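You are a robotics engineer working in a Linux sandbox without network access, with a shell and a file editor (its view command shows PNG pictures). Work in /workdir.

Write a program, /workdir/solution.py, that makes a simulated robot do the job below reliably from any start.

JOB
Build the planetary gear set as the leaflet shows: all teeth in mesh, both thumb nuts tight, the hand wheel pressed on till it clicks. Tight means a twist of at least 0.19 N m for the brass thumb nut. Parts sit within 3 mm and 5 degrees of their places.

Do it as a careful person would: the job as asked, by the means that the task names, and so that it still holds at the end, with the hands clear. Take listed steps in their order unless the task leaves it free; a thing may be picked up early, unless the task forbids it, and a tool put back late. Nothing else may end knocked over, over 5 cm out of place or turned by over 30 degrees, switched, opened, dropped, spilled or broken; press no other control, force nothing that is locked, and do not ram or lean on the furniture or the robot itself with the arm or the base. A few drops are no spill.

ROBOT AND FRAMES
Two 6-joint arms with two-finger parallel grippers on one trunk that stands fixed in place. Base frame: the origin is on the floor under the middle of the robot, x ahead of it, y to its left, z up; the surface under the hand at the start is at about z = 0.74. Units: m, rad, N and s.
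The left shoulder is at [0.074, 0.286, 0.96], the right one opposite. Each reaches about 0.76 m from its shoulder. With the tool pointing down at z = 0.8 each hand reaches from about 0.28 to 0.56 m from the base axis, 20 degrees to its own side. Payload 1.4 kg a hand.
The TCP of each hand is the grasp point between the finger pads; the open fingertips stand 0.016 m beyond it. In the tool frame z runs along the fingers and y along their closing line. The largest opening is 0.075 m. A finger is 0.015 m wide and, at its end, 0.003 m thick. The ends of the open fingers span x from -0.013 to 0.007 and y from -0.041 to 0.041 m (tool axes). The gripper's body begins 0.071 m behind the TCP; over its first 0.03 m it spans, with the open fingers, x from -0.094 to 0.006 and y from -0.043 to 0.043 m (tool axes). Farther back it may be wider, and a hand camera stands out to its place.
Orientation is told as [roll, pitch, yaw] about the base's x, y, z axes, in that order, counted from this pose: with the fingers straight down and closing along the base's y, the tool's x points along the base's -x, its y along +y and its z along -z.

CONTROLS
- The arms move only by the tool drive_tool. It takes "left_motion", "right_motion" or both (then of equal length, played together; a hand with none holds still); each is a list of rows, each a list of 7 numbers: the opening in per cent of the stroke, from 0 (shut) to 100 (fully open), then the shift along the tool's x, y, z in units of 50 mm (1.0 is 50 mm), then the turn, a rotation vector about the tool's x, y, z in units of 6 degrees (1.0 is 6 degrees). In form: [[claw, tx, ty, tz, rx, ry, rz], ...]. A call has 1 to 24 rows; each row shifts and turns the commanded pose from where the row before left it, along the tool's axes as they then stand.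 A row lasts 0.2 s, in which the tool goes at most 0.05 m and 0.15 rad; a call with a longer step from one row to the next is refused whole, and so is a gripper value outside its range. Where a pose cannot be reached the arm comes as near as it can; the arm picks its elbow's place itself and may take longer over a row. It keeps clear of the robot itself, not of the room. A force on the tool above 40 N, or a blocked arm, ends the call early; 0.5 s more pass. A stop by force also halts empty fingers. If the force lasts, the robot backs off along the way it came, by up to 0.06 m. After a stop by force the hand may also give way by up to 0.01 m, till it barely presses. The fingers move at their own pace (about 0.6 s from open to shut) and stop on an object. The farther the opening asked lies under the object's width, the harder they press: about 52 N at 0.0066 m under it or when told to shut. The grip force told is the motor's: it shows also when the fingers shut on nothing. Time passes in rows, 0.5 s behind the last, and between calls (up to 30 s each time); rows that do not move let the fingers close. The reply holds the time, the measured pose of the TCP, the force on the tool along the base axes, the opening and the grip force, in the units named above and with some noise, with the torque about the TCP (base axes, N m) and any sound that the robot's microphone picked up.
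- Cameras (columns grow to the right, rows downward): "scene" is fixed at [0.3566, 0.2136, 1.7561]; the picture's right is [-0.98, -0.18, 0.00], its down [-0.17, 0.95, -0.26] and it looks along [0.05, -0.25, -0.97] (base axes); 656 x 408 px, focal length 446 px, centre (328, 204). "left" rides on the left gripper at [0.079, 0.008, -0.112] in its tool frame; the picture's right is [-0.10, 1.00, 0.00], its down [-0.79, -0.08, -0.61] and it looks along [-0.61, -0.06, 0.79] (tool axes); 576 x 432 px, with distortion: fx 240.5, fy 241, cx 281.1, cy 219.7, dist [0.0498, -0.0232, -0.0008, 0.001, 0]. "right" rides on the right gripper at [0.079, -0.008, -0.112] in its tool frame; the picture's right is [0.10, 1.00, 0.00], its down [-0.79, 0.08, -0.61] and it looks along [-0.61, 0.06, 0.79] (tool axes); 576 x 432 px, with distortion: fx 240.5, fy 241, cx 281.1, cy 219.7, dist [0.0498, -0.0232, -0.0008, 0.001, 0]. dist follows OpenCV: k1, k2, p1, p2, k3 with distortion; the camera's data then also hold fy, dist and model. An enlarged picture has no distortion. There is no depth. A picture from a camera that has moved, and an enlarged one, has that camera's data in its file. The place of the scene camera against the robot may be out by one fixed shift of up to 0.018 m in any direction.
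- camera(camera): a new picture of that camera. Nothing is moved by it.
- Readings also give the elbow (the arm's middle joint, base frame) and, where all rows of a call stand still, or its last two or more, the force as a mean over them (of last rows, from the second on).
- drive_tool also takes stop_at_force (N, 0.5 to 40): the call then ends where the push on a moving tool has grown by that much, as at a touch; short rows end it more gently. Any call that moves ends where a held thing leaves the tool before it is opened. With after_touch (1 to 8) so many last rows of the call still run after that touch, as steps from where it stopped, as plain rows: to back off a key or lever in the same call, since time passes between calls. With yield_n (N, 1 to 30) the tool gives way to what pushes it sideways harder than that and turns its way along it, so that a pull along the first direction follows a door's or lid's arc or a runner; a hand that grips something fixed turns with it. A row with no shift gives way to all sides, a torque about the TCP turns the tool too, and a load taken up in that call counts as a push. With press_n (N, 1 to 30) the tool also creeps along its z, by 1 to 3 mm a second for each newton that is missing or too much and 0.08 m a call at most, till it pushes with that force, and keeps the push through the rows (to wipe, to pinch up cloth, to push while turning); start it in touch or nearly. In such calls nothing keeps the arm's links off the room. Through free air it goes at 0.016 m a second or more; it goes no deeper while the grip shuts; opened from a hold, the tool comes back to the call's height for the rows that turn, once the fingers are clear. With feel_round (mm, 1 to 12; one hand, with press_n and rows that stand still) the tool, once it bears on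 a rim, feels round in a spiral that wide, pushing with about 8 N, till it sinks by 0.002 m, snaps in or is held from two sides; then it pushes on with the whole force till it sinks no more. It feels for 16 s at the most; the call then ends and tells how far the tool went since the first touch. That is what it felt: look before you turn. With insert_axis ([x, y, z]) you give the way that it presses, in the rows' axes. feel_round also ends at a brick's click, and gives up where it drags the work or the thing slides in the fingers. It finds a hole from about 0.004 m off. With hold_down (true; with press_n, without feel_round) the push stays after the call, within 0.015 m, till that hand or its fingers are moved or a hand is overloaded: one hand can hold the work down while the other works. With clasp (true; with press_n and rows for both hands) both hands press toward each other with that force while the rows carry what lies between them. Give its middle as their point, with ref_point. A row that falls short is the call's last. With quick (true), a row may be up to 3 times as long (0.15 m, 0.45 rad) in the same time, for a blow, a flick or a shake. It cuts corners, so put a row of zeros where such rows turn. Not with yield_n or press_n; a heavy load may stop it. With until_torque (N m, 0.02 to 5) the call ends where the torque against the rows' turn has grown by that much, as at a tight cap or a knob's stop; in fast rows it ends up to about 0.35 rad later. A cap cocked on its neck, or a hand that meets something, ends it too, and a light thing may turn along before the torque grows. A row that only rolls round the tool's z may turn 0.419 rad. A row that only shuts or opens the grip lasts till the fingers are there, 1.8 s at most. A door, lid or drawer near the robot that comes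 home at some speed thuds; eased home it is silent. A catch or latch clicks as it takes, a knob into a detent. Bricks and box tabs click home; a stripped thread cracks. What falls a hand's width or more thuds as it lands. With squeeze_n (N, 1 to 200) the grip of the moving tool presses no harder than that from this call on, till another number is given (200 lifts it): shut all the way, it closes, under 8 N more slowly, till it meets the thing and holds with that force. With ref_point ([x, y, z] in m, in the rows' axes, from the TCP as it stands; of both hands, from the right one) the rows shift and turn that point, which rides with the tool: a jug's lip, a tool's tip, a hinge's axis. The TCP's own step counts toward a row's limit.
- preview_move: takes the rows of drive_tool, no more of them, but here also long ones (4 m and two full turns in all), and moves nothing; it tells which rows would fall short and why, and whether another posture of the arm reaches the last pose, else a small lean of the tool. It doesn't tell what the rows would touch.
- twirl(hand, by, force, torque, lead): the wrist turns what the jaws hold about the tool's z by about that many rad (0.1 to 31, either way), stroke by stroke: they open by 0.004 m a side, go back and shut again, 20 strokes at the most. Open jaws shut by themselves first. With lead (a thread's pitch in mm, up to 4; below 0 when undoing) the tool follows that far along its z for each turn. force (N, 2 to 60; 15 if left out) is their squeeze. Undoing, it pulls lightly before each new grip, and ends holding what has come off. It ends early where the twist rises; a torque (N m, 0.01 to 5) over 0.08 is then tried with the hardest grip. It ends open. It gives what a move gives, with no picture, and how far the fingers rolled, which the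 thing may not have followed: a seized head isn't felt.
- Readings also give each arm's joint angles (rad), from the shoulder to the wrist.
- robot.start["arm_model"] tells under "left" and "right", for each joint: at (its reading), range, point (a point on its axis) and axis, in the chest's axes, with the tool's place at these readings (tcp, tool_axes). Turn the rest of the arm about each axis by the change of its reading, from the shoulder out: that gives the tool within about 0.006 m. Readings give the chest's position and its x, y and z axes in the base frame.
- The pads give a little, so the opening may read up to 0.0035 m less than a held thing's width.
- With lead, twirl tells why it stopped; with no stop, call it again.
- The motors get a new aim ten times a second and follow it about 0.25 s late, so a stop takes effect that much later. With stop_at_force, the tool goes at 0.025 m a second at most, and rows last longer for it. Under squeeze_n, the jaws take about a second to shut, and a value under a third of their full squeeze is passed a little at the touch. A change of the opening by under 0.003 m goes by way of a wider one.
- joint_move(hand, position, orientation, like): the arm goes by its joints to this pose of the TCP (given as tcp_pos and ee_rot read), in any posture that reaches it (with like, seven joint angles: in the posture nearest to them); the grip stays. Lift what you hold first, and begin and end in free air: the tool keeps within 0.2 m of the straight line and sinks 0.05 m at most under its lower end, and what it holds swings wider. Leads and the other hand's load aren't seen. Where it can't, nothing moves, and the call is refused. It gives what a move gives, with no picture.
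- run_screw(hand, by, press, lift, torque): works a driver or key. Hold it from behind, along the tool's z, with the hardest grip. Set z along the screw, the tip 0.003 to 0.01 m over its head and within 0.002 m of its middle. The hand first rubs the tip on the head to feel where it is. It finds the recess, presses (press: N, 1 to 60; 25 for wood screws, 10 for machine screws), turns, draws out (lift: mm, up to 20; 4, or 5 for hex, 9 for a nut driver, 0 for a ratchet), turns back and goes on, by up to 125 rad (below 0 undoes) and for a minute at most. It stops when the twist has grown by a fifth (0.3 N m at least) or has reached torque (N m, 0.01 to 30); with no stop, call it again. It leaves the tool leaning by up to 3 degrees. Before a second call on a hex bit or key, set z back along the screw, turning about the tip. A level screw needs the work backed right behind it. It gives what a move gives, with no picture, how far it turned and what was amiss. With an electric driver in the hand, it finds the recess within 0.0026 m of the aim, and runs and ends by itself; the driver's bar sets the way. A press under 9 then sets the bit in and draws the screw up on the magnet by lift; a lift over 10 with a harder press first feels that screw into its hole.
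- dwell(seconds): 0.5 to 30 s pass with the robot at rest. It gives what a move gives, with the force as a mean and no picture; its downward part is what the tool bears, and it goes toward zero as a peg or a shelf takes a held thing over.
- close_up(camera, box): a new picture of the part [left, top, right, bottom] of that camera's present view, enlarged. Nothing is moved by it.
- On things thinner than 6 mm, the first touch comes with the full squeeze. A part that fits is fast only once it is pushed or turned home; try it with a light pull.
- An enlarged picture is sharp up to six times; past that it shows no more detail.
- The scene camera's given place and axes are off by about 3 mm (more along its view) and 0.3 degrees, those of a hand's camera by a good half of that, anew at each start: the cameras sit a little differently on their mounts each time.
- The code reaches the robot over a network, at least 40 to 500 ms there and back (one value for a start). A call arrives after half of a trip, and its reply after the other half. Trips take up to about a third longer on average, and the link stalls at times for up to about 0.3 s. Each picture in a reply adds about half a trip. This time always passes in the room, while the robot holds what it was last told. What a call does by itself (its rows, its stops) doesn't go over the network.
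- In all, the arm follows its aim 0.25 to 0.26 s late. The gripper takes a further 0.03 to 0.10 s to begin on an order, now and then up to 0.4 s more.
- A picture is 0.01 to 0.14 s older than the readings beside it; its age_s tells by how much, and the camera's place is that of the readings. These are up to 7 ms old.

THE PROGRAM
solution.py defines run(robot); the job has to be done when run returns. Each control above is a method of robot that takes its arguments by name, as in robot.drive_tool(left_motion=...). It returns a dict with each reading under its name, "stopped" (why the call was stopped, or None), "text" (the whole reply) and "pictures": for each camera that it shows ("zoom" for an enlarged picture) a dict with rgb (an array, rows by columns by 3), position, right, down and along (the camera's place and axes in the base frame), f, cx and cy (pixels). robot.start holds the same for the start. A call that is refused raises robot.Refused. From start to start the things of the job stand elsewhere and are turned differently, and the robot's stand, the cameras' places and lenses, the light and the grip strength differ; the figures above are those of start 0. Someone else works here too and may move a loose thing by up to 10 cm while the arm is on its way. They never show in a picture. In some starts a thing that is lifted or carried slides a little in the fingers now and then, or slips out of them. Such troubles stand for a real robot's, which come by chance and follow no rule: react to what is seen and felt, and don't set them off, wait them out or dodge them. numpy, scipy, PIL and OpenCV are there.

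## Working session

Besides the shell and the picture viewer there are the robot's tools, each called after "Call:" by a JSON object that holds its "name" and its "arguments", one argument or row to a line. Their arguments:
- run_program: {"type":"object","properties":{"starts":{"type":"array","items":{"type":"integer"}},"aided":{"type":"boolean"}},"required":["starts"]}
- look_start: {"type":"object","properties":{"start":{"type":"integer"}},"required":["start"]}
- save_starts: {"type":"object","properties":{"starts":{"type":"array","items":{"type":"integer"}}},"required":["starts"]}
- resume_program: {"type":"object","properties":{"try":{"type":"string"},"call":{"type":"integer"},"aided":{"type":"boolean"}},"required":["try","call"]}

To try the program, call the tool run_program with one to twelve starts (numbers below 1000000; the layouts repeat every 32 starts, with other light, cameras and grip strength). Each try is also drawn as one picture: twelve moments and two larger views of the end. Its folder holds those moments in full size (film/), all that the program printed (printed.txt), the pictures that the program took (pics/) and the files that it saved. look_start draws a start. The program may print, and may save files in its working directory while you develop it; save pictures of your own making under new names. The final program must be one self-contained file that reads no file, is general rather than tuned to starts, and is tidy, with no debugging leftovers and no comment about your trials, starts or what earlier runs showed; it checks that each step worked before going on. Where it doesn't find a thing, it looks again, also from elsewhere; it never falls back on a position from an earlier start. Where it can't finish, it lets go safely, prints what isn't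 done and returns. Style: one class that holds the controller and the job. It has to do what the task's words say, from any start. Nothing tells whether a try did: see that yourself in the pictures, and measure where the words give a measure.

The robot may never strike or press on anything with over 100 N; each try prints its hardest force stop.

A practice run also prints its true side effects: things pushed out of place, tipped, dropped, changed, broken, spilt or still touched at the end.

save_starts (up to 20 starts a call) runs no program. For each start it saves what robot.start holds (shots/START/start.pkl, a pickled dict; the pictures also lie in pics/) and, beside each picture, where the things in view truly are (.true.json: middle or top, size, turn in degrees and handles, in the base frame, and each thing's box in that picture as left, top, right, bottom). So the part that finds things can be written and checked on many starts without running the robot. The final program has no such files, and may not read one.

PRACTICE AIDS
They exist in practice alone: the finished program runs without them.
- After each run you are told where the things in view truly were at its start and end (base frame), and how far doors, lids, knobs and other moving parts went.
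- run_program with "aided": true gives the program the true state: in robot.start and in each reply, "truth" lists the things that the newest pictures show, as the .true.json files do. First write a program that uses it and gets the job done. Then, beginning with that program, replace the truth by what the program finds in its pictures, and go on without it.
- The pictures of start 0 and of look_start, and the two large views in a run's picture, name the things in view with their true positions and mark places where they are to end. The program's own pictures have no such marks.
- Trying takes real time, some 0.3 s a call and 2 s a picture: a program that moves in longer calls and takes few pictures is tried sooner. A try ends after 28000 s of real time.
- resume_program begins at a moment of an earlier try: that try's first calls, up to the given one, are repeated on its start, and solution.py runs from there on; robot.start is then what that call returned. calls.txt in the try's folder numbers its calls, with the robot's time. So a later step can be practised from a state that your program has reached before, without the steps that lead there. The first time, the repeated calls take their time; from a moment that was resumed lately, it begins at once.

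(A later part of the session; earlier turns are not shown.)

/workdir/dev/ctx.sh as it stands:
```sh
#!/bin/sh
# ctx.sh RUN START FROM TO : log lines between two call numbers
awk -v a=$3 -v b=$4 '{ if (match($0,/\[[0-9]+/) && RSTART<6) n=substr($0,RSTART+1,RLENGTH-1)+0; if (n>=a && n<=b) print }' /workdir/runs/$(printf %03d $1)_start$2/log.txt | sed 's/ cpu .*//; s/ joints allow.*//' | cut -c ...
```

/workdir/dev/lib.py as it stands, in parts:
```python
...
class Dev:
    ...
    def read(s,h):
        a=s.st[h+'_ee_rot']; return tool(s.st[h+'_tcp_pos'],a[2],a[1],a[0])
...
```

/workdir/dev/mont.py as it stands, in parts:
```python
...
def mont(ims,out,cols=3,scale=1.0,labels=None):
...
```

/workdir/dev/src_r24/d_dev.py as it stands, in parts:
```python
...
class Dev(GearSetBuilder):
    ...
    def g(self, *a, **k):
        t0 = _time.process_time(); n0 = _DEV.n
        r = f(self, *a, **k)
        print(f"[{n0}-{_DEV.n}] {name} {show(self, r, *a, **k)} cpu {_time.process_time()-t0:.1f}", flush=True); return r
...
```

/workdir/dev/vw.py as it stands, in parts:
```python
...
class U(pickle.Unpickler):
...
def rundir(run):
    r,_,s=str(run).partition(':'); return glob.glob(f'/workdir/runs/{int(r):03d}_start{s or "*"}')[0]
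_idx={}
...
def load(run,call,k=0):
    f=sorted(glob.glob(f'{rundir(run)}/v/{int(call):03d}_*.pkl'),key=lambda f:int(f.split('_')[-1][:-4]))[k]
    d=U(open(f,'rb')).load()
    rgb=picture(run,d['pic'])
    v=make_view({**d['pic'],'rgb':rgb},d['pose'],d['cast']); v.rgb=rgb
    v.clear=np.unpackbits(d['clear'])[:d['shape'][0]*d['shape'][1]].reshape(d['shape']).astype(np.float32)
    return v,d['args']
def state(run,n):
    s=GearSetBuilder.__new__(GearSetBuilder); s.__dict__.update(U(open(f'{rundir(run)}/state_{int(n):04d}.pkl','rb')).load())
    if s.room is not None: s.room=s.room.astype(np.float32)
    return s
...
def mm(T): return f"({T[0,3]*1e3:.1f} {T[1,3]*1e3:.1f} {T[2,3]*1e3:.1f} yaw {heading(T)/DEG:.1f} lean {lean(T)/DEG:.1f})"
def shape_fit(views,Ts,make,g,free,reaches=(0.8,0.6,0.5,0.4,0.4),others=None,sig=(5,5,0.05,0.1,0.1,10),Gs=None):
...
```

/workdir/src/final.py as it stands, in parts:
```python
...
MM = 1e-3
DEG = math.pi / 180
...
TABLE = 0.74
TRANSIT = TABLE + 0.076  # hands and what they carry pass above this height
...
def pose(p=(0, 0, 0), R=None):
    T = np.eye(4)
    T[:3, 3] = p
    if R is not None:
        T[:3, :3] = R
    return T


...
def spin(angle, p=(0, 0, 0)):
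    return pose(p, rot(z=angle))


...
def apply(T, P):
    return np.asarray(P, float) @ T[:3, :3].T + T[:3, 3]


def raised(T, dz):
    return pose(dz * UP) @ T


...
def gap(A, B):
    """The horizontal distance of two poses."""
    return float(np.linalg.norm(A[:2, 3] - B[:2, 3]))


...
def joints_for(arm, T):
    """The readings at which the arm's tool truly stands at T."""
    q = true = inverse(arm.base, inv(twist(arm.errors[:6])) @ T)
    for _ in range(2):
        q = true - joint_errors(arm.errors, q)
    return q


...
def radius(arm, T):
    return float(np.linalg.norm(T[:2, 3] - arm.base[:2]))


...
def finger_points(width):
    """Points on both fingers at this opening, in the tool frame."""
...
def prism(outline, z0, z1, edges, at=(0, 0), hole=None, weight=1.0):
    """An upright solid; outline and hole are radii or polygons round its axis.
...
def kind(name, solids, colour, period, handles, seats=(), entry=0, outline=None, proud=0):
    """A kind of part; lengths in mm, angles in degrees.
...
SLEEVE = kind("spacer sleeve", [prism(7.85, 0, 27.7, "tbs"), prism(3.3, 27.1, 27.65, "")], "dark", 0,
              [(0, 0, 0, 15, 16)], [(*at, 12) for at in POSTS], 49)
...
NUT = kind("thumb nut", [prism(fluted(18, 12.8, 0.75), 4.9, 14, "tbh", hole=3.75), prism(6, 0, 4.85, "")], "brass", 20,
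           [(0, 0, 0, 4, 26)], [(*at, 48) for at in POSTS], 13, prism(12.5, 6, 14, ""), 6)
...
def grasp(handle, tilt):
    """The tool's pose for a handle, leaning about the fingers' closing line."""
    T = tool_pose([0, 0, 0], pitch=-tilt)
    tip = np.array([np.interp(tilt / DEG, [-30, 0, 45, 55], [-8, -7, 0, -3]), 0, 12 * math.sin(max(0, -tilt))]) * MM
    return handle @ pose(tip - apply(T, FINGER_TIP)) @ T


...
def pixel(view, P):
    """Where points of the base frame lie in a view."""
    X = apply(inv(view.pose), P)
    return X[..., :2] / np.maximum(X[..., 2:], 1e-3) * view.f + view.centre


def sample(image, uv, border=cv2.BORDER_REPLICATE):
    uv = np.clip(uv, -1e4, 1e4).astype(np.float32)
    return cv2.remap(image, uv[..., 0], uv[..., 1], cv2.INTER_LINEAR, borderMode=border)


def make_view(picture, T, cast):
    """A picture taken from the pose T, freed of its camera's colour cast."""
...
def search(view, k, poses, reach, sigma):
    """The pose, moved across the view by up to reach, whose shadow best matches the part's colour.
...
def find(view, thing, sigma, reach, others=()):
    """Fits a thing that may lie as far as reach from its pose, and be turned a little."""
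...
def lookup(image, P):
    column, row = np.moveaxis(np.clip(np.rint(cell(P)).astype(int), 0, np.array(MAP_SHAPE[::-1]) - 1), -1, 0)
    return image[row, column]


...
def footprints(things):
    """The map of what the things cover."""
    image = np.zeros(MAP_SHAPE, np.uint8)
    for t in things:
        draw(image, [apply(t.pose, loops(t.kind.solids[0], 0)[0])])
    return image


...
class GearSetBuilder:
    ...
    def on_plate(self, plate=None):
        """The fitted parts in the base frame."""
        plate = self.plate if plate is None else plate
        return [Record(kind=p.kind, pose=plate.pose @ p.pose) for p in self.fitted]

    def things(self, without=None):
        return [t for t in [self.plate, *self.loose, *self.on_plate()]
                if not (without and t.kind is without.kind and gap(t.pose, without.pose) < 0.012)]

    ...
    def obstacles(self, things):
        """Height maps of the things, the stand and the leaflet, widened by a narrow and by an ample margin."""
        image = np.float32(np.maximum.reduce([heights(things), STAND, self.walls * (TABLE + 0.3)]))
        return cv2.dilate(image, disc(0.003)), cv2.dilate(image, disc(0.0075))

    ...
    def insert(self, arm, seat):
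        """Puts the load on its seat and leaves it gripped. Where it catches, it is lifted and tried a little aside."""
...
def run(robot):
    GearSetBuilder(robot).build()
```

```bash
cd /workdir; grep "survey\|failed" runs/024_start39/log.txt | cut -c1-260; python3 - <<'E'
import glob,re,collections
st=collections.defaultdict(list)
for f in sorted(glob.glob('/workdir/runs/024_start*/log.txt')):
    L=open(f).read().splitlines()
    for i,l in enumerate(L):
        if l.startswith('   check') and not (i+1<len(L) and L[i+1].startswith('   check')):
            m=re.match(r'\s+check (.*?) (\d+) ([\d.]+) (\d+) \[(.*?)\] \[(.*?)\]',l)
            st[m[1]].append((float(m[3]),int(m[2]),[float(x) for x in m[5].split()]))
for k,v in st.items():
    v.sort(); print(k,len(v),[(a,b) for a,b,c in v[:7]],'min shown',min(b for a,b,c in v),'max dz',max(abs(c[2]) for a,b,c in v))
E
```

```text
[0-6] survey (456.7 11.8 740.0 yaw 102.0 lean 0.0) br(280,98|0.83) sp(205,223|0.80) th(452,-171|0.79) sp(211,273|0.77) th(328,-160|0.77) ha(580,-199|0.74) pl(403,-243|0.70) pl(251,-115|0.70) su(292,287|0.69) pl(264,-215|0.64) pl(514,-197|0.58) ri(500,314|0.56)
[65-68] survey (449.8 50.4 740.0 yaw 102.5 lean 0.0) br(280,128|0.85) sp(209,248|0.81) th(327,-123|0.78) th(447,-133|0.78) sp(214,295|0.77) ha(570,-161|0.72) su(292,308|0.72) pl(399,-205|0.71) pl(252,-81|0.71) pl(264,-182|0.64) pl(505,-160|0.58) ri(494,334|0.5
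[88-92] survey (449.8 50.4 740.0 yaw 102.5 lean 0.0) sp(209,248|0.81) th(327,-123|0.78) th(447,-133|0.78) sp(214,295|0.73) ha(570,-161|0.72) su(292,308|0.72) pl(399,-204|0.71) pl(252,-81|0.71) br(320,178|0.69) pl(264,-182|0.63) pl(505,-160|0.58) ri(494,334|0.5
[108-113] survey (362.4 28.8 740.0 yaw 101.2 lean 0.0) sp(209,248|0.81) th(447,-133|0.78) sp(214,295|0.74) ha(570,-161|0.73) su(292,308|0.72) th(443,-109|0.71) pl(503,-159|0.71) pl(252,-81|0.71) br(320,178|0.68) pl(264,-182|0.64) pl(403,-236|0.56) ri(494,334|0
[141-146] survey (362.2 29.4 740.0 yaw 101.2 lean 0.0) sp(209,248|0.81) th(447,-133|0.78) sp(214,295|0.76) ha(570,-161|0.73) th(443,-109|0.72) pl(503,-159|0.71) pl(252,-80|0.71) br(320,178|0.68) pl(264,-182|0.63) pl(403,-236|0.56) ri(494,334|0.51) cpu 1.2
[174-179] survey (361.2 29.6 740.0 yaw 101.4 lean 0.0) sp(209,248|0.81) th(447,-133|0.78) sp(214,295|0.75) ha(570,-161|0.73) th(443,-109|0.72) pl(503,-159|0.71) pl(252,-81|0.71) br(320,178|0.68) pl(264,-182|0.64) ri(494,334|0.51) cpu 1.1
[213-218] survey (361.6 29.2 740.0 yaw 101.3 lean 0.0) sp(209,248|0.81) th(447,-133|0.78) sp(214,296|0.77) ha(570,-161|0.72) pl(264,-178|0.72) pl(503,-160|0.71) th(443,-109|0.71) br(320,178|0.68) ri(494,334|0.51) cpu 1.3
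[248-253] survey (361.5 29.3 740.0 yaw 101.3 lean 0.0) sp(209,248|0.81) th(447,-133|0.78) sp(214,296|0.76) ha(570,-161|0.72) pl(503,-160|0.71) th(443,-109|0.71) br(320,178|0.68) ri(494,334|0.51) cpu 1.0
[284-289] survey (361.3 29.7 740.0 yaw 101.1 lean 0.0) sp(209,248|0.81) th(447,-133|0.78) sp(214,295|0.74) ha(570,-161|0.73) th(443,-109|0.71) br(320,178|0.68) ri(494,334|0.51) cpu 1.2
[317-322] survey (362.0 29.0 740.0 yaw 101.3 lean 0.0) sp(209,248|0.81) th(447,-133|0.78) sp(214,294|0.76) ha(570,-161|0.73) br(320,178|0.68) th(604,-290|0.68) cpu 1.1
[356-360] survey (361.5 28.6 740.0 yaw 101.1 lean 0.0) sp(192,206|0.79) th(447,-133|0.78) ha(570,-161|0.73) br(320,178|0.68) th(606,-290|0.67) cpu 1.1
A step has failed: the spacer sleeve is not where it was.
[366-371] survey (361.5 28.6 740.0 yaw 101.1 lean 0.0) th(447,-133|0.78) ha(570,-161|0.73) br(320,178|0.68) th(605,-290|0.68) sp(189,183|0.67) cpu 1.0
A step has failed: the right arm fell short (None).
[376-381] survey (361.5 28.6 740.0 yaw 101.1 lean 0.0) th(447,-133|0.78) ha(570,-161|0.73) br(320,178|0.68) sp(190,186|0.67) th(605,-290|0.67) cpu 1.1
A step has failed: the right arm fell short (None).
[386-391] survey (361.5 28.6 740.0 yaw 101.1 lean 0.0) th(447,-133|0.78) ha(570,-161|0.73) th(605,-290|0.71) br(320,178|0.68) sp(189,184|0.66) cpu 1.0
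A step has failed: the right arm fell short (None).
[400-405] survey (361.5 28.6 740.0 yaw 101.1 lean 0.0) th(447,-133|0.78) ha(570,-161|0.73) th(604,-291|0.69) br(320,178|0.68) sp(189,183|0.67) cpu 1.1
[446-451] survey (361.6 28.3 740.0 yaw 101.1 lean 0.0) th(447,-133|0.78) ha(570,-161|0.73) br(320,178|0.68) th(444,-110|0.65) cpu 0.9
[479-484] survey (361.9 28.3 740.0 yaw 101.0 lean 0.0) th(447,-133|0.78) ha(570,-161|0.73) th(605,-290|0.70) cpu 0.6
[513-518] survey (362.8 29.1 740.0 yaw 101.2 lean 0.0) ha(570,-161|0.73) th(605,-290|0.70) cpu 0.6
[667-673] survey (736.3 179.3 740.0 yaw 0.0 lean 0.0) ha(570,-161|0.73) th(384,-243|0.66) cpu 0.7
A step has failed: the place of the thumb nut is out of reach.
[673-676] survey (736.3 179.3 740.0 yaw 0.0 lean 0.0) ha(570,-161|0.73) th(384,-243|0.67) cpu 0.6
A step has failed: the place of the thumb nut is out of reach.
[676-679] survey (736.3 179.3 740.0 yaw 0.0 lean 0.0) ha(570,-161|0.73) th(606,-290|0.67) cpu 0.5
A step has failed: the place of the thumb nut is out of reach.
[679-682] survey (736.3 179.3 740.0 yaw 0.0 lean 0.0) ha(570,-161|0.73) th(384,-243|0.66) cpu 0.7
A step has failed: the place of the thumb nut is out of reach.
[682-685] survey (736.3 179.3 740.0 yaw 0.0 lean 0.0) ha(570,-161|0.73) th(384,-243|0.67) cpu 0.5
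A step has failed: the place of the thumb nut is out of reach.
[685-688] survey (736.3 179.3 740.0 yaw 0.0 lean 0.0) ha(570,-161|0.73) th(384,-243|0.66) cpu 0.6
A step has failed: the place of the thumb nut is out of reach.
sun gear 12 [(0.93, 353), (0.95, 354), (0.95, 358), (0.96, 345), (0.96, 352), (0.96, 364), (0.97, 344)] min shown 344 max dz 0.8
planet gear 48 [(0.78, 304), (0.85, 303), (0.85, 324), (0.86, 324), (0.86, 331), (0.86, 331), (0.87, 307)] min shown 190 max dz 1.0
ring gear 12 [(0.9, 796), (0.91, 712), (0.92, 754), (0.92, 761), (0.92, 762), (0.92, 765), (0.92, 765)] min shown 695 max dz 0.5
spacer sleeve 24 [(0.42, 128), (0.56, 128), (0.58, 127), (0.59, 114), (0.61, 127), (0.64, 128), (0.65, 96)] min shown 96 max dz 1.0
bridge 12 [(0.78, 246), (0.81, 246), (0.82, 246), (0.83, 253), (0.84, 217), (0.84, 243), (0.84, 254)] min shown 217 max dz 0.9
thumb nut 42 [(0.46, 229), (0.52, 230), (0.84, 232), (0.86, 230), (0.89, 231), (0.9, 230), (0.9, 232)] min shown 202 max dz 1.4
hand wheel 7 [(0.87, 158), (0.9, 157), (0.9, 158), (0.92, 156), (0.92, 157), (0.92, 158), (0.95, 156)] min shown 156 max dz 0.9
```

```bash
cd /workdir; sh dev/ctx.sh 24 39 366 430 330; grep -h "descend" runs/024_start*/log.txt | python3 -c "
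import sys,re,numpy as np
E=np.array([[float(x) for x in re.search(r'err \[(.*?)\]',l)[1].split()] for l in sys.stdin]);h=np.hypot(E[:,0],E[:,1]);print(len(E),np.percentile(h,[50,90,99,100]),np.percentile(E[:,2],[0,10,50,90,100]))"; grep -h "settle" runs/024_start*/log.txt | python3 -c "
import sys,re,numpy as np
E=np.array([[float(x) for x in re.search(r'err \[(.*?)\]',l)[1].split()] for l in sys.stdin]);h=np.hypot(E[:,0],E[:,1]);print(len(E),np.percentile(h,[50,90,99,100]),np.percentile(E[:,2],[0,10,50,90,100]))"; sed -n '372,376p' runs/024_start39/calls.txt | cut -c1-300
```

```text
[366-371] survey (361.5 28.6 740.0 yaw 101.1 lean 0.0) th(447,-133|0.78) ha(570,-161|0.73) br(320,178|0.68) th(605,-290|0.68) sp(189,183|0.67)
A step has failed: the right arm fell short (None).
STATE 373 t 566.6 17:37:48
[376-381] survey (361.5 28.6 740.0 yaw 101.1 lean 0.0) th(447,-133|0.78) ha(570,-161|0.73) br(320,178|0.68) sp(190,186|0.67) th(605,-290|0.67)
A step has failed: the right arm fell short (None).
STATE 383 t 590.0 17:38:17
[386-391] survey (361.5 28.6 740.0 yaw 101.1 lean 0.0) th(447,-133|0.78) ha(570,-161|0.73) th(605,-290|0.71) br(320,178|0.68) sp(189,184|0.66)
   [394] spacer sleeve 0.86/108 d [-0.2 -0.2 -0.6] r [-0. -0. -0.] at (189.2 183.4 739.4 yaw -0.0 lean 0.1) TRUE [ 4.8 -9.4  0.7] tilt 0
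   [396] spacer sleeve 0.91/114 d [-0.2 -0.2 -0.7] r [ 0.2 -0.1 -0. ] at (189.0 183.2 738.7 yaw -0.0 lean 0.2) TRUE [ 5.  -9.2  1.4] tilt 0
A step has failed: the right arm fell short (None).
STATE 397 t 617.5 17:38:52
[400-405] survey (361.5 28.6 740.0 yaw 101.1 lean 0.0) th(447,-133|0.78) ha(570,-161|0.73) th(604,-291|0.69) br(320,178|0.68) sp(189,183|0.67)
   [408] spacer sleeve 0.87/109 d [-0.2 -0.2 -0.8] r [ 0.2 -0.4  0. ] at (189.2 183.1 739.2 yaw 0.0 lean 0.4) TRUE [ 4.9 -9.1  0.9] tilt 0
   [410] spacer sleeve 0.95/120 d [-0.3 -0.3 -0.1] r [ 0.2  0.4 -0. ] at (188.8 182.8 739.1 yaw 0.0 lean 0.4) TRUE [ 5.1 -8.8  1.1] tilt 0
   [412] spacer sleeve 0.98/123 d [-0.8 -0.6  0.8] r [ 0.1  0.5 -0. ] at (188.0 182.2 739.9 yaw 0.0 lean 0.5) TRUE [ 5.8 -8.2  0.2] tilt 0
   [414] spacer sleeve 0.97/121 d [-0.3  0.1  0.8] r [-0.   0.5  0. ] at (187.7 182.3 740.7 yaw 0.0 lean 0.5) TRUE [ 6.1 -8.3 -0.5] tilt 0
   [417] spacer sleeve 0.92/116 d [-0.   0.9  0.8] r [-0.1 -0.1  0. ] at (188.0 183.1 740.7 yaw -15.0 lean 0.1) TRUE [ 6.  -9.1 -0.6] tilt 0
[417-420] settle err [ 0.3  0.6 -0. ] 0.4 lead [ 0.5  0.9 -1.1]
   [423] spacer sleeve 0.77/34 d [ 0.1  0.6 -0.2] r [-0.   0.6  0. ] at (186.7 181.1 755.6 yaw -14.9 lean 0.8) TRUE [ 6.1 -9.1 -0.4] tilt 0
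[405-423] pick spacer sleeve right tilt 20 cost 12.2 w 14.7
   [426] spacer sleeve 0.95/37 d [-0.9 -0.2 -0.2] r [0.5 0.3 0. ] at (375.0 -57.3 812.2 yaw 101.2 lean 0.8) TRUE [ 3.9 -8.9 -0.1] tilt 1
   [427] plate 0.74/221 d [0.5 0.4 1.5] r [0.3 0.1 0. ] at (362.0 28.9 741.5 yaw 101.1 lean 0.3) TRUE [ 3.9 -9.  -1.5] tilt 0
   [429] spacer sleeve 0.68/67 d [ 9.  -9.9 -0.7] r [ 0.6 -2.9 -0. ] at (385.7 -66.6 811.6 yaw 101.2 lean 3.0) TRUE [-6.1  2.2  1.6] tilt 1
   [430] plate 0.76/216 d [-0.2  0.4  0.9] r [0.2 0.1 0. ] at (361.8 29.3 740.9 yaw 101.1 lean 0.3) TRUE [ 4.1 -9.4 -0.9] tilt 0
[430-433] descend err [0.2 0.6 0.6] 0.6 lead [-1.6  0.7 -1.6]
[430-441] lower True err [-0.1 -1.4  0.7] 0.5 lead [ -4.9   4.6 -13.1] F [1.6, 2.4, 4.6]
[423-441] insert spacer sleeve (1, 0, -20) elbow 1.03 t 682.1
170 [0.70710678 1.55273921 2.37310403 3.90128184] [-3.7  -1.2   0.2   2.31  5.  ]
372 562.6 s drive_tool
373 566.6 s drive_tool
374 567.6 s drive_tool
375 568.6 s drive_tool
376 569.5 s drive_toolTraceback (most recent call last):
  File "<string>", line 3, in <module>
    E=np.array([[float(x) for x in re.search(r'err \[(.*?)\]',l)[1].split()] for l in sys.stdin]);h=np.hypot(E[:,0],E[:,1]);print(len(E),np.percentile(h,[50,90,99,100]),np.percentile(E[:,2],[0,10,50,90,100]))
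                                   ~~~~~~~~~~~~~~~~~~~~~~~~~~~~~^^^
TypeError: 'NoneType' object is not subscriptable
```

```bash
cd /workdir; sh dev/ctx.sh 24 39 441 446 200; tail -1 runs/024_start39/truth.txt | python3 -c "
import sys,json
n,c,t=json.loads(sys.stdin.read()); t=t if isinstance(t,list) else t['things']
for x in t: print(x['name'],x['centre'],x.get('tilt'))"; grep -i sleeve runs/024_start39/printed.txt | head; python3 dev/vw.py 24:39 3 1.0 426 429 430
```

```text
   [445] plate 0.65/338 d [-0.1 -1.   0.9] r [ 0.   0.2 -0. ] at (361.6 28.3 740.9 yaw 101.1 lean 0.2) TRUE [ 4.4 -8.4 -0.9] tilt 0
   check sun gear 193 0.93 180 [-0.1  0.  -0.1] [ 0.   0.3 -1.6]
   check planet gear 178 0.6 107 [ 0.1 -0.3 -0.3] [-0.1  0.3  1.8]
   check planet gear 188 0.93 175 [ 0.4 -0.2  0. ] [0.1 0.2 2.5]
   check planet gear 1 0.0 0 [0. 0. 0.] [0. 0. 0.]
   check planet gear 1 0.0 0 [0. 0. 0.] [0. 0. 0.]
   check ring gear 219 0.56 114 [-0.1  0.4 -0.1] [-0.2 -0.1  0.9]
   check spacer sleeve 58 0.21 12 [ 0.1 -0.1 -0.4] [ 0.   0.1 -0. ]
   check spacer sleeve 114 0.59 67 [-0.1  0.4  0.1] [ 0.1 -0.1  0. ]
STATE 446 t 686.3 17:40:57
[446-451] survey (361.6 28.3 740.0 yaw 101.1 lean 0.0) th(447,-133|0.78) ha(570,-161|0.73) br(320,178|0.68) th(444,-110|0.65)
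gear plate [0.414, -0.028, 0.77] 0
sun gear [0.415, -0.028, 0.776] 0
planet gear [0.403, 0.006, 0.764] 0
planet gear [0.381, -0.039, 0.764] 0
planet gear [0.449, -0.016, 0.764] 0
planet gear [0.426, -0.062, 0.764] 0
ring gear [0.415, -0.028, 0.763] 0
spacer sleeve [0.373, -0.093, 0.766] 0
spacer sleeve [0.452, 0.049, 0.766] 0
gear bridge [0.415, -0.028, 0.784] 0
brass thumb nut [0.377, -0.105, 0.795] 0
brass thumb nut [0.331, -0.124, 0.747] 0
hand wheel [0.58, -0.193, 0.748] 0
red fuse [0.497, 0.774, 0.756] 0
```

View /workdir/pics/m.png

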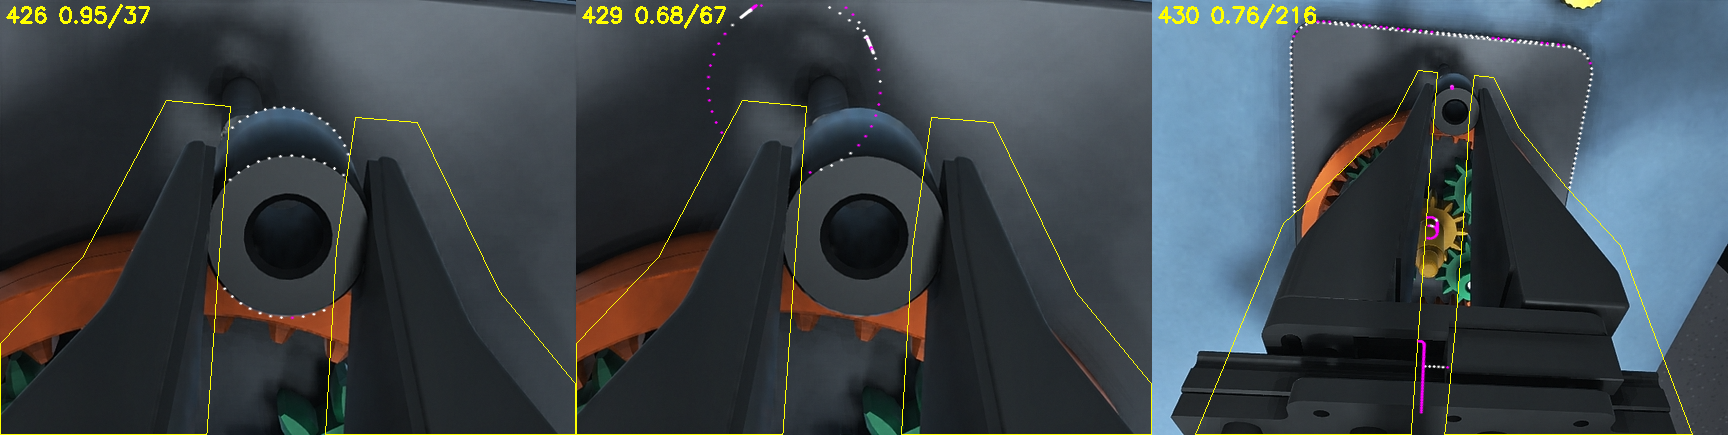

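```bash
cd /workdir; cat dev/show.py dev/mont.py; cat > dev/chk.py <<'E'
"""Rebuilds the views of check_fitted from a run."""
import sys,re; sys.path.insert(0,'/workdir/dev')
from vw import *
def checks(run):
    d=rundir(run); L=open(d+'/log.txt').read().splitlines(); out=[]
    for i,l in enumerate(L):
        if l.startswith('   check') and not L[i-1].startswith('   check'):
            n=int(re.search(r'\[(\d+)\]',L[i-1])[1]); st=next((int(x.split()[1]) for x in L[i:] if x.startswith('STATE')),None)
            out.append((n,st))
    return out
def view_of(run,n,st):
    v,(thing,sigma,reach,angles,others,r)=load(run,n); s=state(run,st)
    idx=_idx[rundir(run)] if False else __import__('vw')._idx[rundir(run)]
    d=U(open(sorted(glob.glob(f'{rundir(run)}/v/{n:03d}_*.pkl'))[0],'rb')).load(); pic=d['pic']
    k=min(range(len(idx)),key=lambda k:abs(idx[k][1]['cx']-pic['cx'])+abs(idx[k][1]['f']-pic['f'])+1e4*np.abs(np.array(idx[k][1]['position'])-pic['position']).sum())
    f,j=idx[k+1]; rgb=cv2.imread(f[:-4]+'png')[...,::-1].copy()
    w=make_view({**j,'rgb':rgb},v.pose,d['cast']); w.rgb=rgb
    u=np.dstack(np.meshgrid(np.arange(w.size[0]),np.arange(w.size[1]))); w.clear=sample(v.clear,(u-w.centre)/w.f*v.f+v.centre)
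    return w,r,s,v
if __name__=='__main__':
    ims=[];labs=[]
    for a in sys.argv[2:]:
        for n,st in checks(a):
            s=state(a,st)
            if s.fitted[-1].kind.name.startswith(sys.argv[1]):
                w,r,s,v=view_of(a,n,st); p=s.on_plate(r)[-1]; c=pixel(w,apply(p.pose,[0,0,p.kind.height/2])); h=w.f*0.03/np.linalg.norm(w.pose[:3,3]-p.pose[:3,3])
                M=np.array([[120/h,0,120-c[0]*120/h],[0,120/h,120-c[1]*120/h]]); im=cv2.warpAffine(w.rgb[...,::-1].copy(),M,(240,240),flags=cv2.INTER_CUBIC)
                ims.append(np.uint8(255*(im/255.)**0.7)); labs.append(f'{a}/{n}')
    mont(ims,'/workdir/pics/m.png',8,1.0,labs)
E
python3 dev/chk.py spacer 24:1 24:12 24:14 24:15 24:34 24:35 24:37 24:39 24:42 24:43 24:6 24:8
```

```text
"""show.py COLS SCALE run:start/call[.k] ..."""
import sys; sys.path.insert(0,'/workdir/dev')
from vw import *
cols,scale=int(sys.argv[1]),float(sys.argv[2]); ims=[]; labs=[]
for a in sys.argv[3:]:
    run,_,c=a.partition('/'); c,_,k=c.partition('.'); v,(thing,sigma,reach,angles,others,r)=load(run,c,int(k or 0))
    ims.append(overlay(v,r.kind.solids,r.pose,scale,others)); labs.append(f'{a} {r.share:.2f}/{r.count}')
mont(ims,'/workdir/pics/m.png',cols,1.0,labs)
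import sys, cv2, numpy as np, glob
def mont(ims,out,cols=3,scale=1.0,labels=None):
    h=max(i.shape[0] for i in ims); w=max(i.shape[1] for i in ims)
    rows=(len(ims)+cols-1)//cols
    M=np.zeros((rows*h,cols*w,3),np.uint8)
    for k,i in enumerate(ims):
        i=i.copy()
        if labels: cv2.putText(i,str(labels[k]),(5,22),0,0.7,(0,255,255),2)
        M[k//cols*h:k//cols*h+i.shape[0],k%cols*w:k%cols*w+i.shape[1]]=i
    if scale!=1: M=cv2.resize(M,None,fx=scale,fy=scale,interpolation=cv2.INTER_AREA)
    cv2.imwrite(out,M)
if __name__=='__main__':
    run=glob.glob(f'/workdir/runs/{int(sys.argv[1]):03d}_*')[0]
    cols=int(sys.argv[2]); scale=float(sys.argv[3])
    fs=[sorted(glob.glob(f'{run}/pics/{int(a):03d}_*.png'))[0] for a in sys.argv[4:]]
    mont([cv2.imread(f) for f in fs],'/workdir/pics/m.png',cols,scale,[f.split('/')[-1][:-4] for f in fs])
```

View /workdir/pics/m.png

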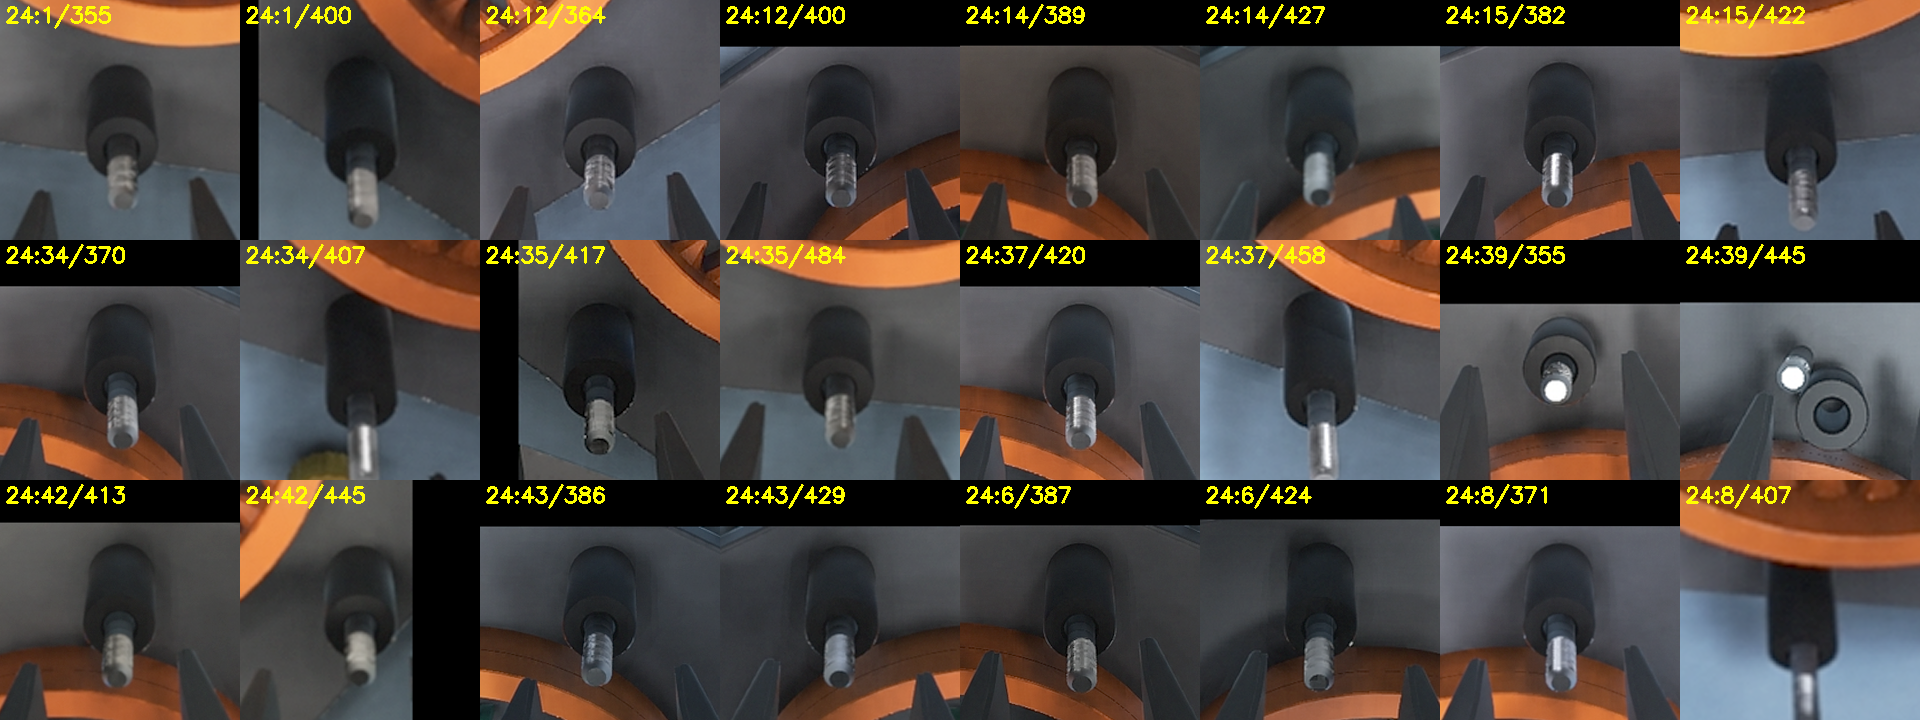

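```bash
cd /workdir; ls runs/024_start14/state* | tail -4; grep "survey\|failed" runs/024_start14/log.txt | tail -8 | cut -c1-200; cat > /tmp/far.py <<'E'
import sys; sys.path.insert(0,'/workdir/dev')
from vw import *
s=state('24:14',680); s.state['clock']=0
nut=[p for p in s.loose if p.kind is NUT][0]; arm=s.arms[1]; print(mm(nut.pose),radius(arm,nut.pose), arm.errors[:3]*1e3)
ob=s.obstacles(s.things(nut))
for tilt in (45,50,55,60,65):
  for hz in (4,6,8):
    G=grasp(spin(0,[0,0,hz*MM]),tilt*DEG); best=[]
    for t in np.arange(0,360,5):
        T=nut.pose@spin(t*DEG)@G; q=joints_for(arm,T)
        P=apply(T,np.vstack([arm.body+[0,0,0.003]]+[finger_points(w) for w in (0.026,0.038)]))
        q2=joints_for(arm,raised(T,TRANSIT+G[2,3]-T[2,3]))
        best.append((q[2],t,q.round(2),round(q2[2],2),bool((lookup(ob[0],P)>P[:,2]-MM).any()),round((P[:len(arm.body),2].min()-TABLE)*1e3,1)))
    b=max(best,key=lambda b:b[0]); print(tilt,hz,b[1:])
W=np.dstack([s.walls*255,np.uint8(np.clip(s.room*3000,0,255)),footprints(s.things())*255]); cv2.imwrite('/workdir/pics/m.png',np.rot90(W.transpose(1,0,2),2).copy())
E
python3 - <<'E'
import numpy as np; np.set_printoptions(precision=2)
exec(open('/tmp/far.py').read().replace("from vw import *","from vw import *\nnp.set_printoptions(precision=2)"))
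E
```

```text
runs/024_start14/state_0692.pkl
runs/024_start14/state_0695.pkl
runs/024_start14/state_0698.pkl
runs/024_start14/state_0701.pkl
[689-692] survey (416.8 -1.2 740.0 yaw 63.6 lean 0.0) ha(568,-158|0.99) th(711,-94|0.98) cpu 0.5
A step has failed: there is no free place that the thumb nut can be taken to.
[692-695] survey (416.8 -1.2 740.0 yaw 63.6 lean 0.0) ha(568,-158|0.99) th(711,-94|0.98) cpu 0.6
A step has failed: there is no free place that the thumb nut can be taken to.
[695-698] survey (416.8 -1.2 740.0 yaw 63.6 lean 0.0) ha(568,-158|0.99) th(711,-94|0.98) cpu 0.5
A step has failed: there is no free place that the thumb nut can be taken to.
[698-701] survey (416.8 -1.2 740.0 yaw 63.6 lean 0.0) ha(568,-158|0.99) th(711,-94|0.98) cpu 0.5
A step has failed: there is no free place that the thumb nut can be taken to.
(710.8 -93.8 740.0 yaw 0.0 lean 0.0) 0.6826526386091247 [ 0.26  3.8  -0.56]
45 4 (np.int64(195), array([ 0.28,  1.57, -0.  ,  2.36,  0.04,  3.05]), np.float64(-0.0), True, np.float64(24.0))
45 6 (np.int64(195), array([ 0.28,  1.56, -0.  ,  2.36,  0.04,  3.05]), np.float64(-0.0), True, np.float64(26.0))
45 8 (np.int64(195), array([ 0.28,  1.56, -0.  ,  2.36,  0.04,  3.05]), np.float64(-0.0), True, np.float64(28.0))
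50 4 (np.int64(15), array([ 0.3 ,  1.33,  0.52,  0.4 , -0.01, -0.11]), np.float64(0.46), True, np.float64(11.9))
50 6 (np.int64(15), array([ 0.3 ,  1.33,  0.52,  0.4 , -0.01, -0.11]), np.float64(0.46), True, np.float64(13.9))
50 8 (np.int64(15), array([ 0.3 ,  1.32,  0.53,  0.4 , -0.01, -0.11]), np.float64(0.46), False, np.float64(15.9))
55 4 (np.int64(15), array([ 0.3 ,  1.26,  0.75,  0.16, -0.01, -0.1 ]), np.float64(0.73), True, np.float64(-1.7))
55 6 (np.int64(15), array([ 0.3 ,  1.25,  0.75,  0.17, -0.01, -0.1 ]), np.float64(0.73), True, np.float64(0.3))
55 8 (np.int64(15), array([ 0.3 ,  1.25,  0.75,  0.17, -0.01, -0.1 ]), np.float64(0.72), True, np.float64(2.3))
60 4 (np.int64(15), array([ 0.3 ,  1.22,  0.89, -0.03, -0.02, -0.1 ]), np.float64(0.9), True, np.float64(-16.6))
60 6 (np.int64(15), array([ 0.3 ,  1.22,  0.89, -0.03, -0.02, -0.1 ]), np.float64(0.89), True, np.float64(-14.6))
60 8 (np.int64(15), array([ 0.3 ,  1.21,  0.89, -0.03, -0.02, -0.1 ]), np.float64(0.89), True, np.float64(-12.6))
65 4 (np.int64(15), array([ 0.3 ,  1.22,  0.99, -0.22, -0.02, -0.1 ]), np.float64(1.02), True, np.float64(-31.3))
65 6 (np.int64(15), array([ 0.3 ,  1.21,  0.99, -0.21, -0.02, -0.1 ]), np.float64(1.02), True, np.float64(-29.3))
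65 8 (np.int64(15), array([ 0.3 ,  1.21,  0.99, -0.21, -0.02, -0.1 ]), np.float64(1.02), True, np.float64(-27.3))
```

View /workdir/pics/m.png

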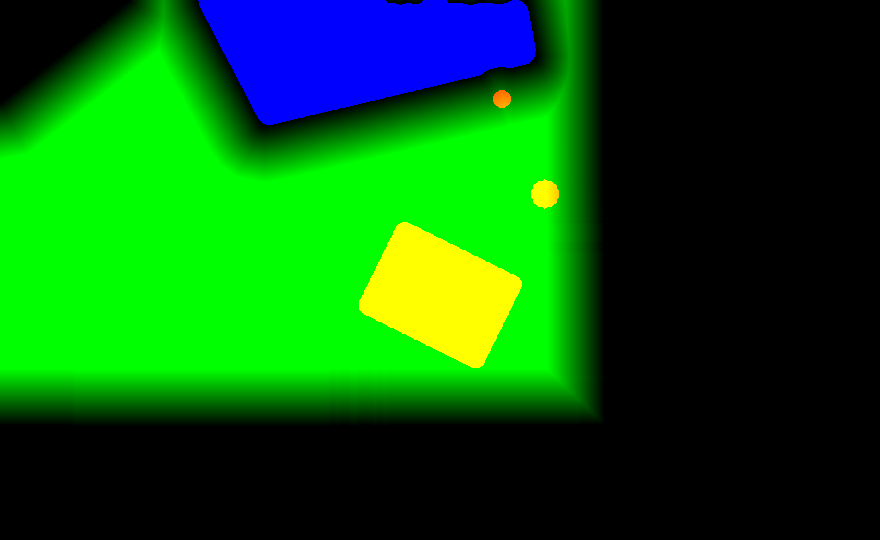

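```bash
cd /workdir; cat dev/bench.py; cat > /tmp/sl.py <<'E'
import sys; sys.path.insert(0,'/workdir/dev')
from vw import *
import re
alt=Record(**{**vars(SLEEVE),'solids':[prism(7.85,0,27.7,"tbsh",hole=4.1),prism(4.2,26.5,26.6,"")]})
views=[];Ts=[]
for s in (1,12,14,15,34,35,37,39,42,43,6,8):
    run=f'24:{s}'; row=[]
    for l in open(rundir(run)+'/log.txt'):
        m=re.match(r'   \[(\d+)\] spacer',l)
        if m:
            v,(thing,sigma,reach,angles,others,r)=load(run,int(m[1]))
            r2=find(v,Record(kind=alt,pose=thing.pose),sigma,reach,others)
            row.append(f"{r.share:.2f}/{r.count}>{r2.share:.2f}/{r2.count}({gap(r.pose,r2.pose)*1e3:.1f})")
            if r.share>0.8 and sigma[0]>5: views.append(v); Ts.append(r.pose)
    print(s,' '.join(row))
shape_fit(views[:30],Ts[:30],lambda g:[prism(g['r'],0,g['h'],"tbsh",hole=g['i']),prism(4.6,26.5,26.6,"")],dict(r=7.85,h=27.7,i=4.1),['r','h','i'])
E
python3 /tmp/sl.py
```

```text
import sys,time; sys.path.insert(0,'/workdir/dev')
from vw import *
def truths(run):
    return {n:(t if isinstance(t,list) else t['things']) for n,c,t in map(json.loads,open(rundir(run)+'/truth.txt'))}
def off(r,L):
    c=apply(r.pose,[0,0,r.kind.height/2]); L=[t for t in L if r.kind.name in t['name']]
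    return (min(L,key=lambda t:np.linalg.norm(c-t['centre']))['centre']-c)*1e3 if L else np.full(3,np.nan)
def views(run):
    for f in sorted(glob.glob(rundir(run)+'/v/*.pkl'),key=lambda f:int(f.split('_')[-1][:-4])):
        d=U(open(f,'rb')).load(); yield d['n'],d['args']
def replate(v,thing,sigma,reach,others):
    on=[o for o in others if o.pose[2,3]>TABLE+0.005]
    held=[o for o in on if not any(np.linalg.norm((thing.pose@s)[:3,3]-o.pose[:3,3])<0.007 and abs((thing.pose@s)[2,3]-o.pose[2,3])<0.0061 for s in o.kind.seats)]
    fitted=[o for o in on if not any(o is h for h in held)]
    k=plate_with([Record(kind=o.kind,pose=inv(thing.pose)@o.pose) for o in fitted])
    return find(v,Record(kind=k,pose=thing.pose),sigma,reach,[o for o in others if not any(o is f for f in fitted)]),fitted,held
if __name__=='__main__':
    what=sys.argv[1]
    for run in sys.argv[2:]:
        TR=truths(run)
        for n,(thing,sigma,reach,_,others,r) in views(run):
            if what=='plate' and thing.kind is PLATE and sigma[0]==8 and any(o.pose[2,3]>TABLE+0.005 and o.kind is RING for o in others):
                v,_=load(run,n); t0=time.process_time(); s,fitted,held=replate(v,thing,sigma,reach,others)
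                print(run,n,len(fitted),[h.kind.name[:4] for h in held],f'old {r.share:.2f}/{r.count} {off(r,TR[n])} yaw {heading(r.pose)/DEG:.1f} | new {s.share:.2f}/{s.count} {off(s,TR[n])} yaw {heading(s.pose)/DEG:.1f} lean {lean(s.pose)/DEG:.1f} cpu {time.process_time()-t0:.1f}',flush=True)
            if what=='sleeve' and thing.kind is SLEEVE:
                v,_=load(run,n); s=find(v,thing,sigma,reach,others)
                print(run,n,'held' if sigma[0]==2 else 'free',f'old {r.share:.2f}/{r.count} {off(r,TR[n])} | new {s.share:.2f}/{s.count} {off(s,TR[n])} d {(s.pose-thing.pose)[:3,3]*1e3} lean {lean(s.pose)/DEG:.1f}',flush=True)
1 0.85/109>0.85/129(0.0) 0.87/111>0.86/130(0.1) 0.68/30>0.75/51(0.0) 0.89/39>0.87/59(0.0) 0.86/38>0.85/58(0.2) 0.73/93>0.75/114(0.1) 0.83/106>0.88/134(0.0) 0.74/42>0.84/68(0.3) 0.98/57>0.95/77(0.0) 1.00/58>0.96/79(0.0)
12 0.85/109>0.88/134(0.0) 0.88/112>0.87/132(0.1) 0.67/30>0.67/46(0.0) 0.82/37>0.84/57(0.0) 0.84/38>0.79/54(0.0) 0.89/114>0.86/131(0.0) 0.86/110>0.86/130(0.0) 0.84/36>0.80/53(0.0) 0.84/37>0.77/51(0.0) 0.89/39>0.77/51(0.0)
14 0.82/104>0.83/126(0.0) 0.89/114>0.86/130(0.0) 0.93/37>0.95/61(0.0) 0.73/30>0.81/52(0.0) 0.75/30>0.78/50(0.0) 0.81/104>0.85/129(0.1) 0.84/107>0.77/117(0.0) 0.82/40>0.72/49(0.0) 0.92/45>0.82/56(0.0) 0.92/45>0.81/55(0.0)
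15 0.90/115>0.86/130(0.0) 0.88/113>0.86/131(0.1) 0.79/42>0.82/63(0.0) 0.85/41>0.80/57(0.0) 0.85/40>0.82/58(0.0) 0.82/105>0.84/127(0.1) 0.85/109>0.83/126(0.1) 0.77/47>0.74/63(0.1) 0.81/50>0.90/77(0.0) 0.94/59>0.92/80(0.0)
34 0.89/114>0.87/132(0.0) 0.87/111>0.84/128(0.2) 0.76/34>0.80/55(0.0) 0.77/34>0.84/58(0.0) 0.78/100>0.83/126(0.1) 0.84/108>0.81/123(0.0) 0.74/32>0.72/48(0.0) 0.77/34>0.73/49(0.0) 0.74/31>0.76/52(0.0) 0.84/107>0.80/122(0.6) 0.83/106>0.84/127(0.0) 0.98/63>0.98/86(0.1) 0.92/58>0.94/82(0.2) 0.95/60>0.97/85(0.1)
35 0.88/112>0.88/133(0.0) 0.88/113>0.86/131(0.1) 0.82/37>0.88/61(0.1) 0.91/42>0.75/52(0.0) 0.96/43>0.81/57(0.0) 0.90/115>0.95/144(0.3) 0.96/123>0.97/148(0.1) 1.00/53>1.00/77(0.1) 1.00/53>1.00/77(0.0) 0.80/103>0.86/130(0.1) 0.81/103>0.77/116(0.0) 0.71/32>0.69/49(0.0) 0.67/28>0.79/54(0.0) 0.75/30>0.77/51(0.0)
37 0.85/109>0.89/135(0.0) 0.88/113>0.85/129(0.1) 0.77/33>0.88/58(0.0) 0.98/43>0.94/63(0.0) 0.85/108>0.88/134(0.0) 0.89/113>0.88/133(0.1) 0.79/34>0.79/52(0.0) 0.81/35>0.88/59(0.0) 0.83/35>0.91/61(0.0) 0.75/96>0.77/117(0.3) 0.80/103>0.84/127(0.1) 1.00/68>0.98/90(0.0) 0.91/61>0.93/85(0.1) 0.97/65>0.98/89(0.1)
39 0.86/108>0.87/130(0.1) 0.95/119>0.93/139(0.0) 1.00/126>0.91/136(0.0) 0.82/32>0.88/58(0.7) 1.00/39>1.00/63(0.0) 0.95/37>0.98/62(0.0) 0.42/52>0.39/57(0.0) 0.86/108>0.86/129(0.0) 0.91/114>0.90/134(0.0) 0.87/109>0.87/129(0.1) 0.95/120>0.98/146(0.2) 0.98/123>0.98/146(0.0) 0.97/121>0.97/145(0.0) 0.92/116>0.88/132(0.0) 0.77/34>0.96/65(0.0) 0.95/37>1.00/63(0.0) 0.68/67>0.98/62(14.0)
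42 0.81/104>0.82/124(0.1) 0.88/112>0.84/127(0.0) 0.66/27>0.63/41(0.0) 0.81/34>0.80/53(0.0) 0.88/36>0.77/51(0.0) 0.73/94>0.76/115(0.1) 0.85/109>0.82/124(0.0) 0.82/33>0.89/57(0.0) 0.72/29>0.68/42(0.0) 0.70/28>0.64/41(0.0)
43 0.81/104>0.88/134(0.1) 0.87/111>0.90/136(0.1) 0.90/35>0.87/55(0.0) 0.92/36>0.89/56(0.0) 0.85/33>0.84/54(0.0) 0.86/110>0.86/131(0.1) 0.87/111>0.85/129(0.0) 0.73/32>0.55/37(0.0) 0.87/39>0.72/48(0.0) 0.95/42>0.78/53(0.0)
6 0.84/108>0.88/134(0.0) 0.88/112>0.86/130(0.2) 0.69/29>0.66/43(0.0) 0.78/32>0.97/63(0.0) 0.86/110>0.87/132(0.0) 0.87/111>0.85/128(0.1) 0.81/34>0.92/60(0.0) 0.76/31>0.78/51(0.0) 0.76/31>0.85/55(0.0) 0.91/115>0.84/128(0.1) 0.87/111>0.83/126(0.0) 0.72/31>0.65/44(0.0) 0.79/34>0.61/41(0.0) 0.84/36>0.66/44(0.0)
8 0.86/110>0.88/133(0.0) 0.02/3>0.02/3(0.0) 0.82/105>0.87/132(0.0) 0.85/109>0.84/128(0.1) 0.75/33>0.75/50(0.4) 0.79/34>0.76/51(0.0) 0.77/33>0.84/57(0.0) 0.79/101>0.84/127(0.3) 0.90/115>0.93/142(0.2) 1.00/73>1.00/97(0.1) 1.00/73>1.00/97(0.1) 1.00/73>1.00/97(0.1)
median res mm 0.091 r=7.86(0.01) h=27.66(0.04) i=4.12(0.02)
```

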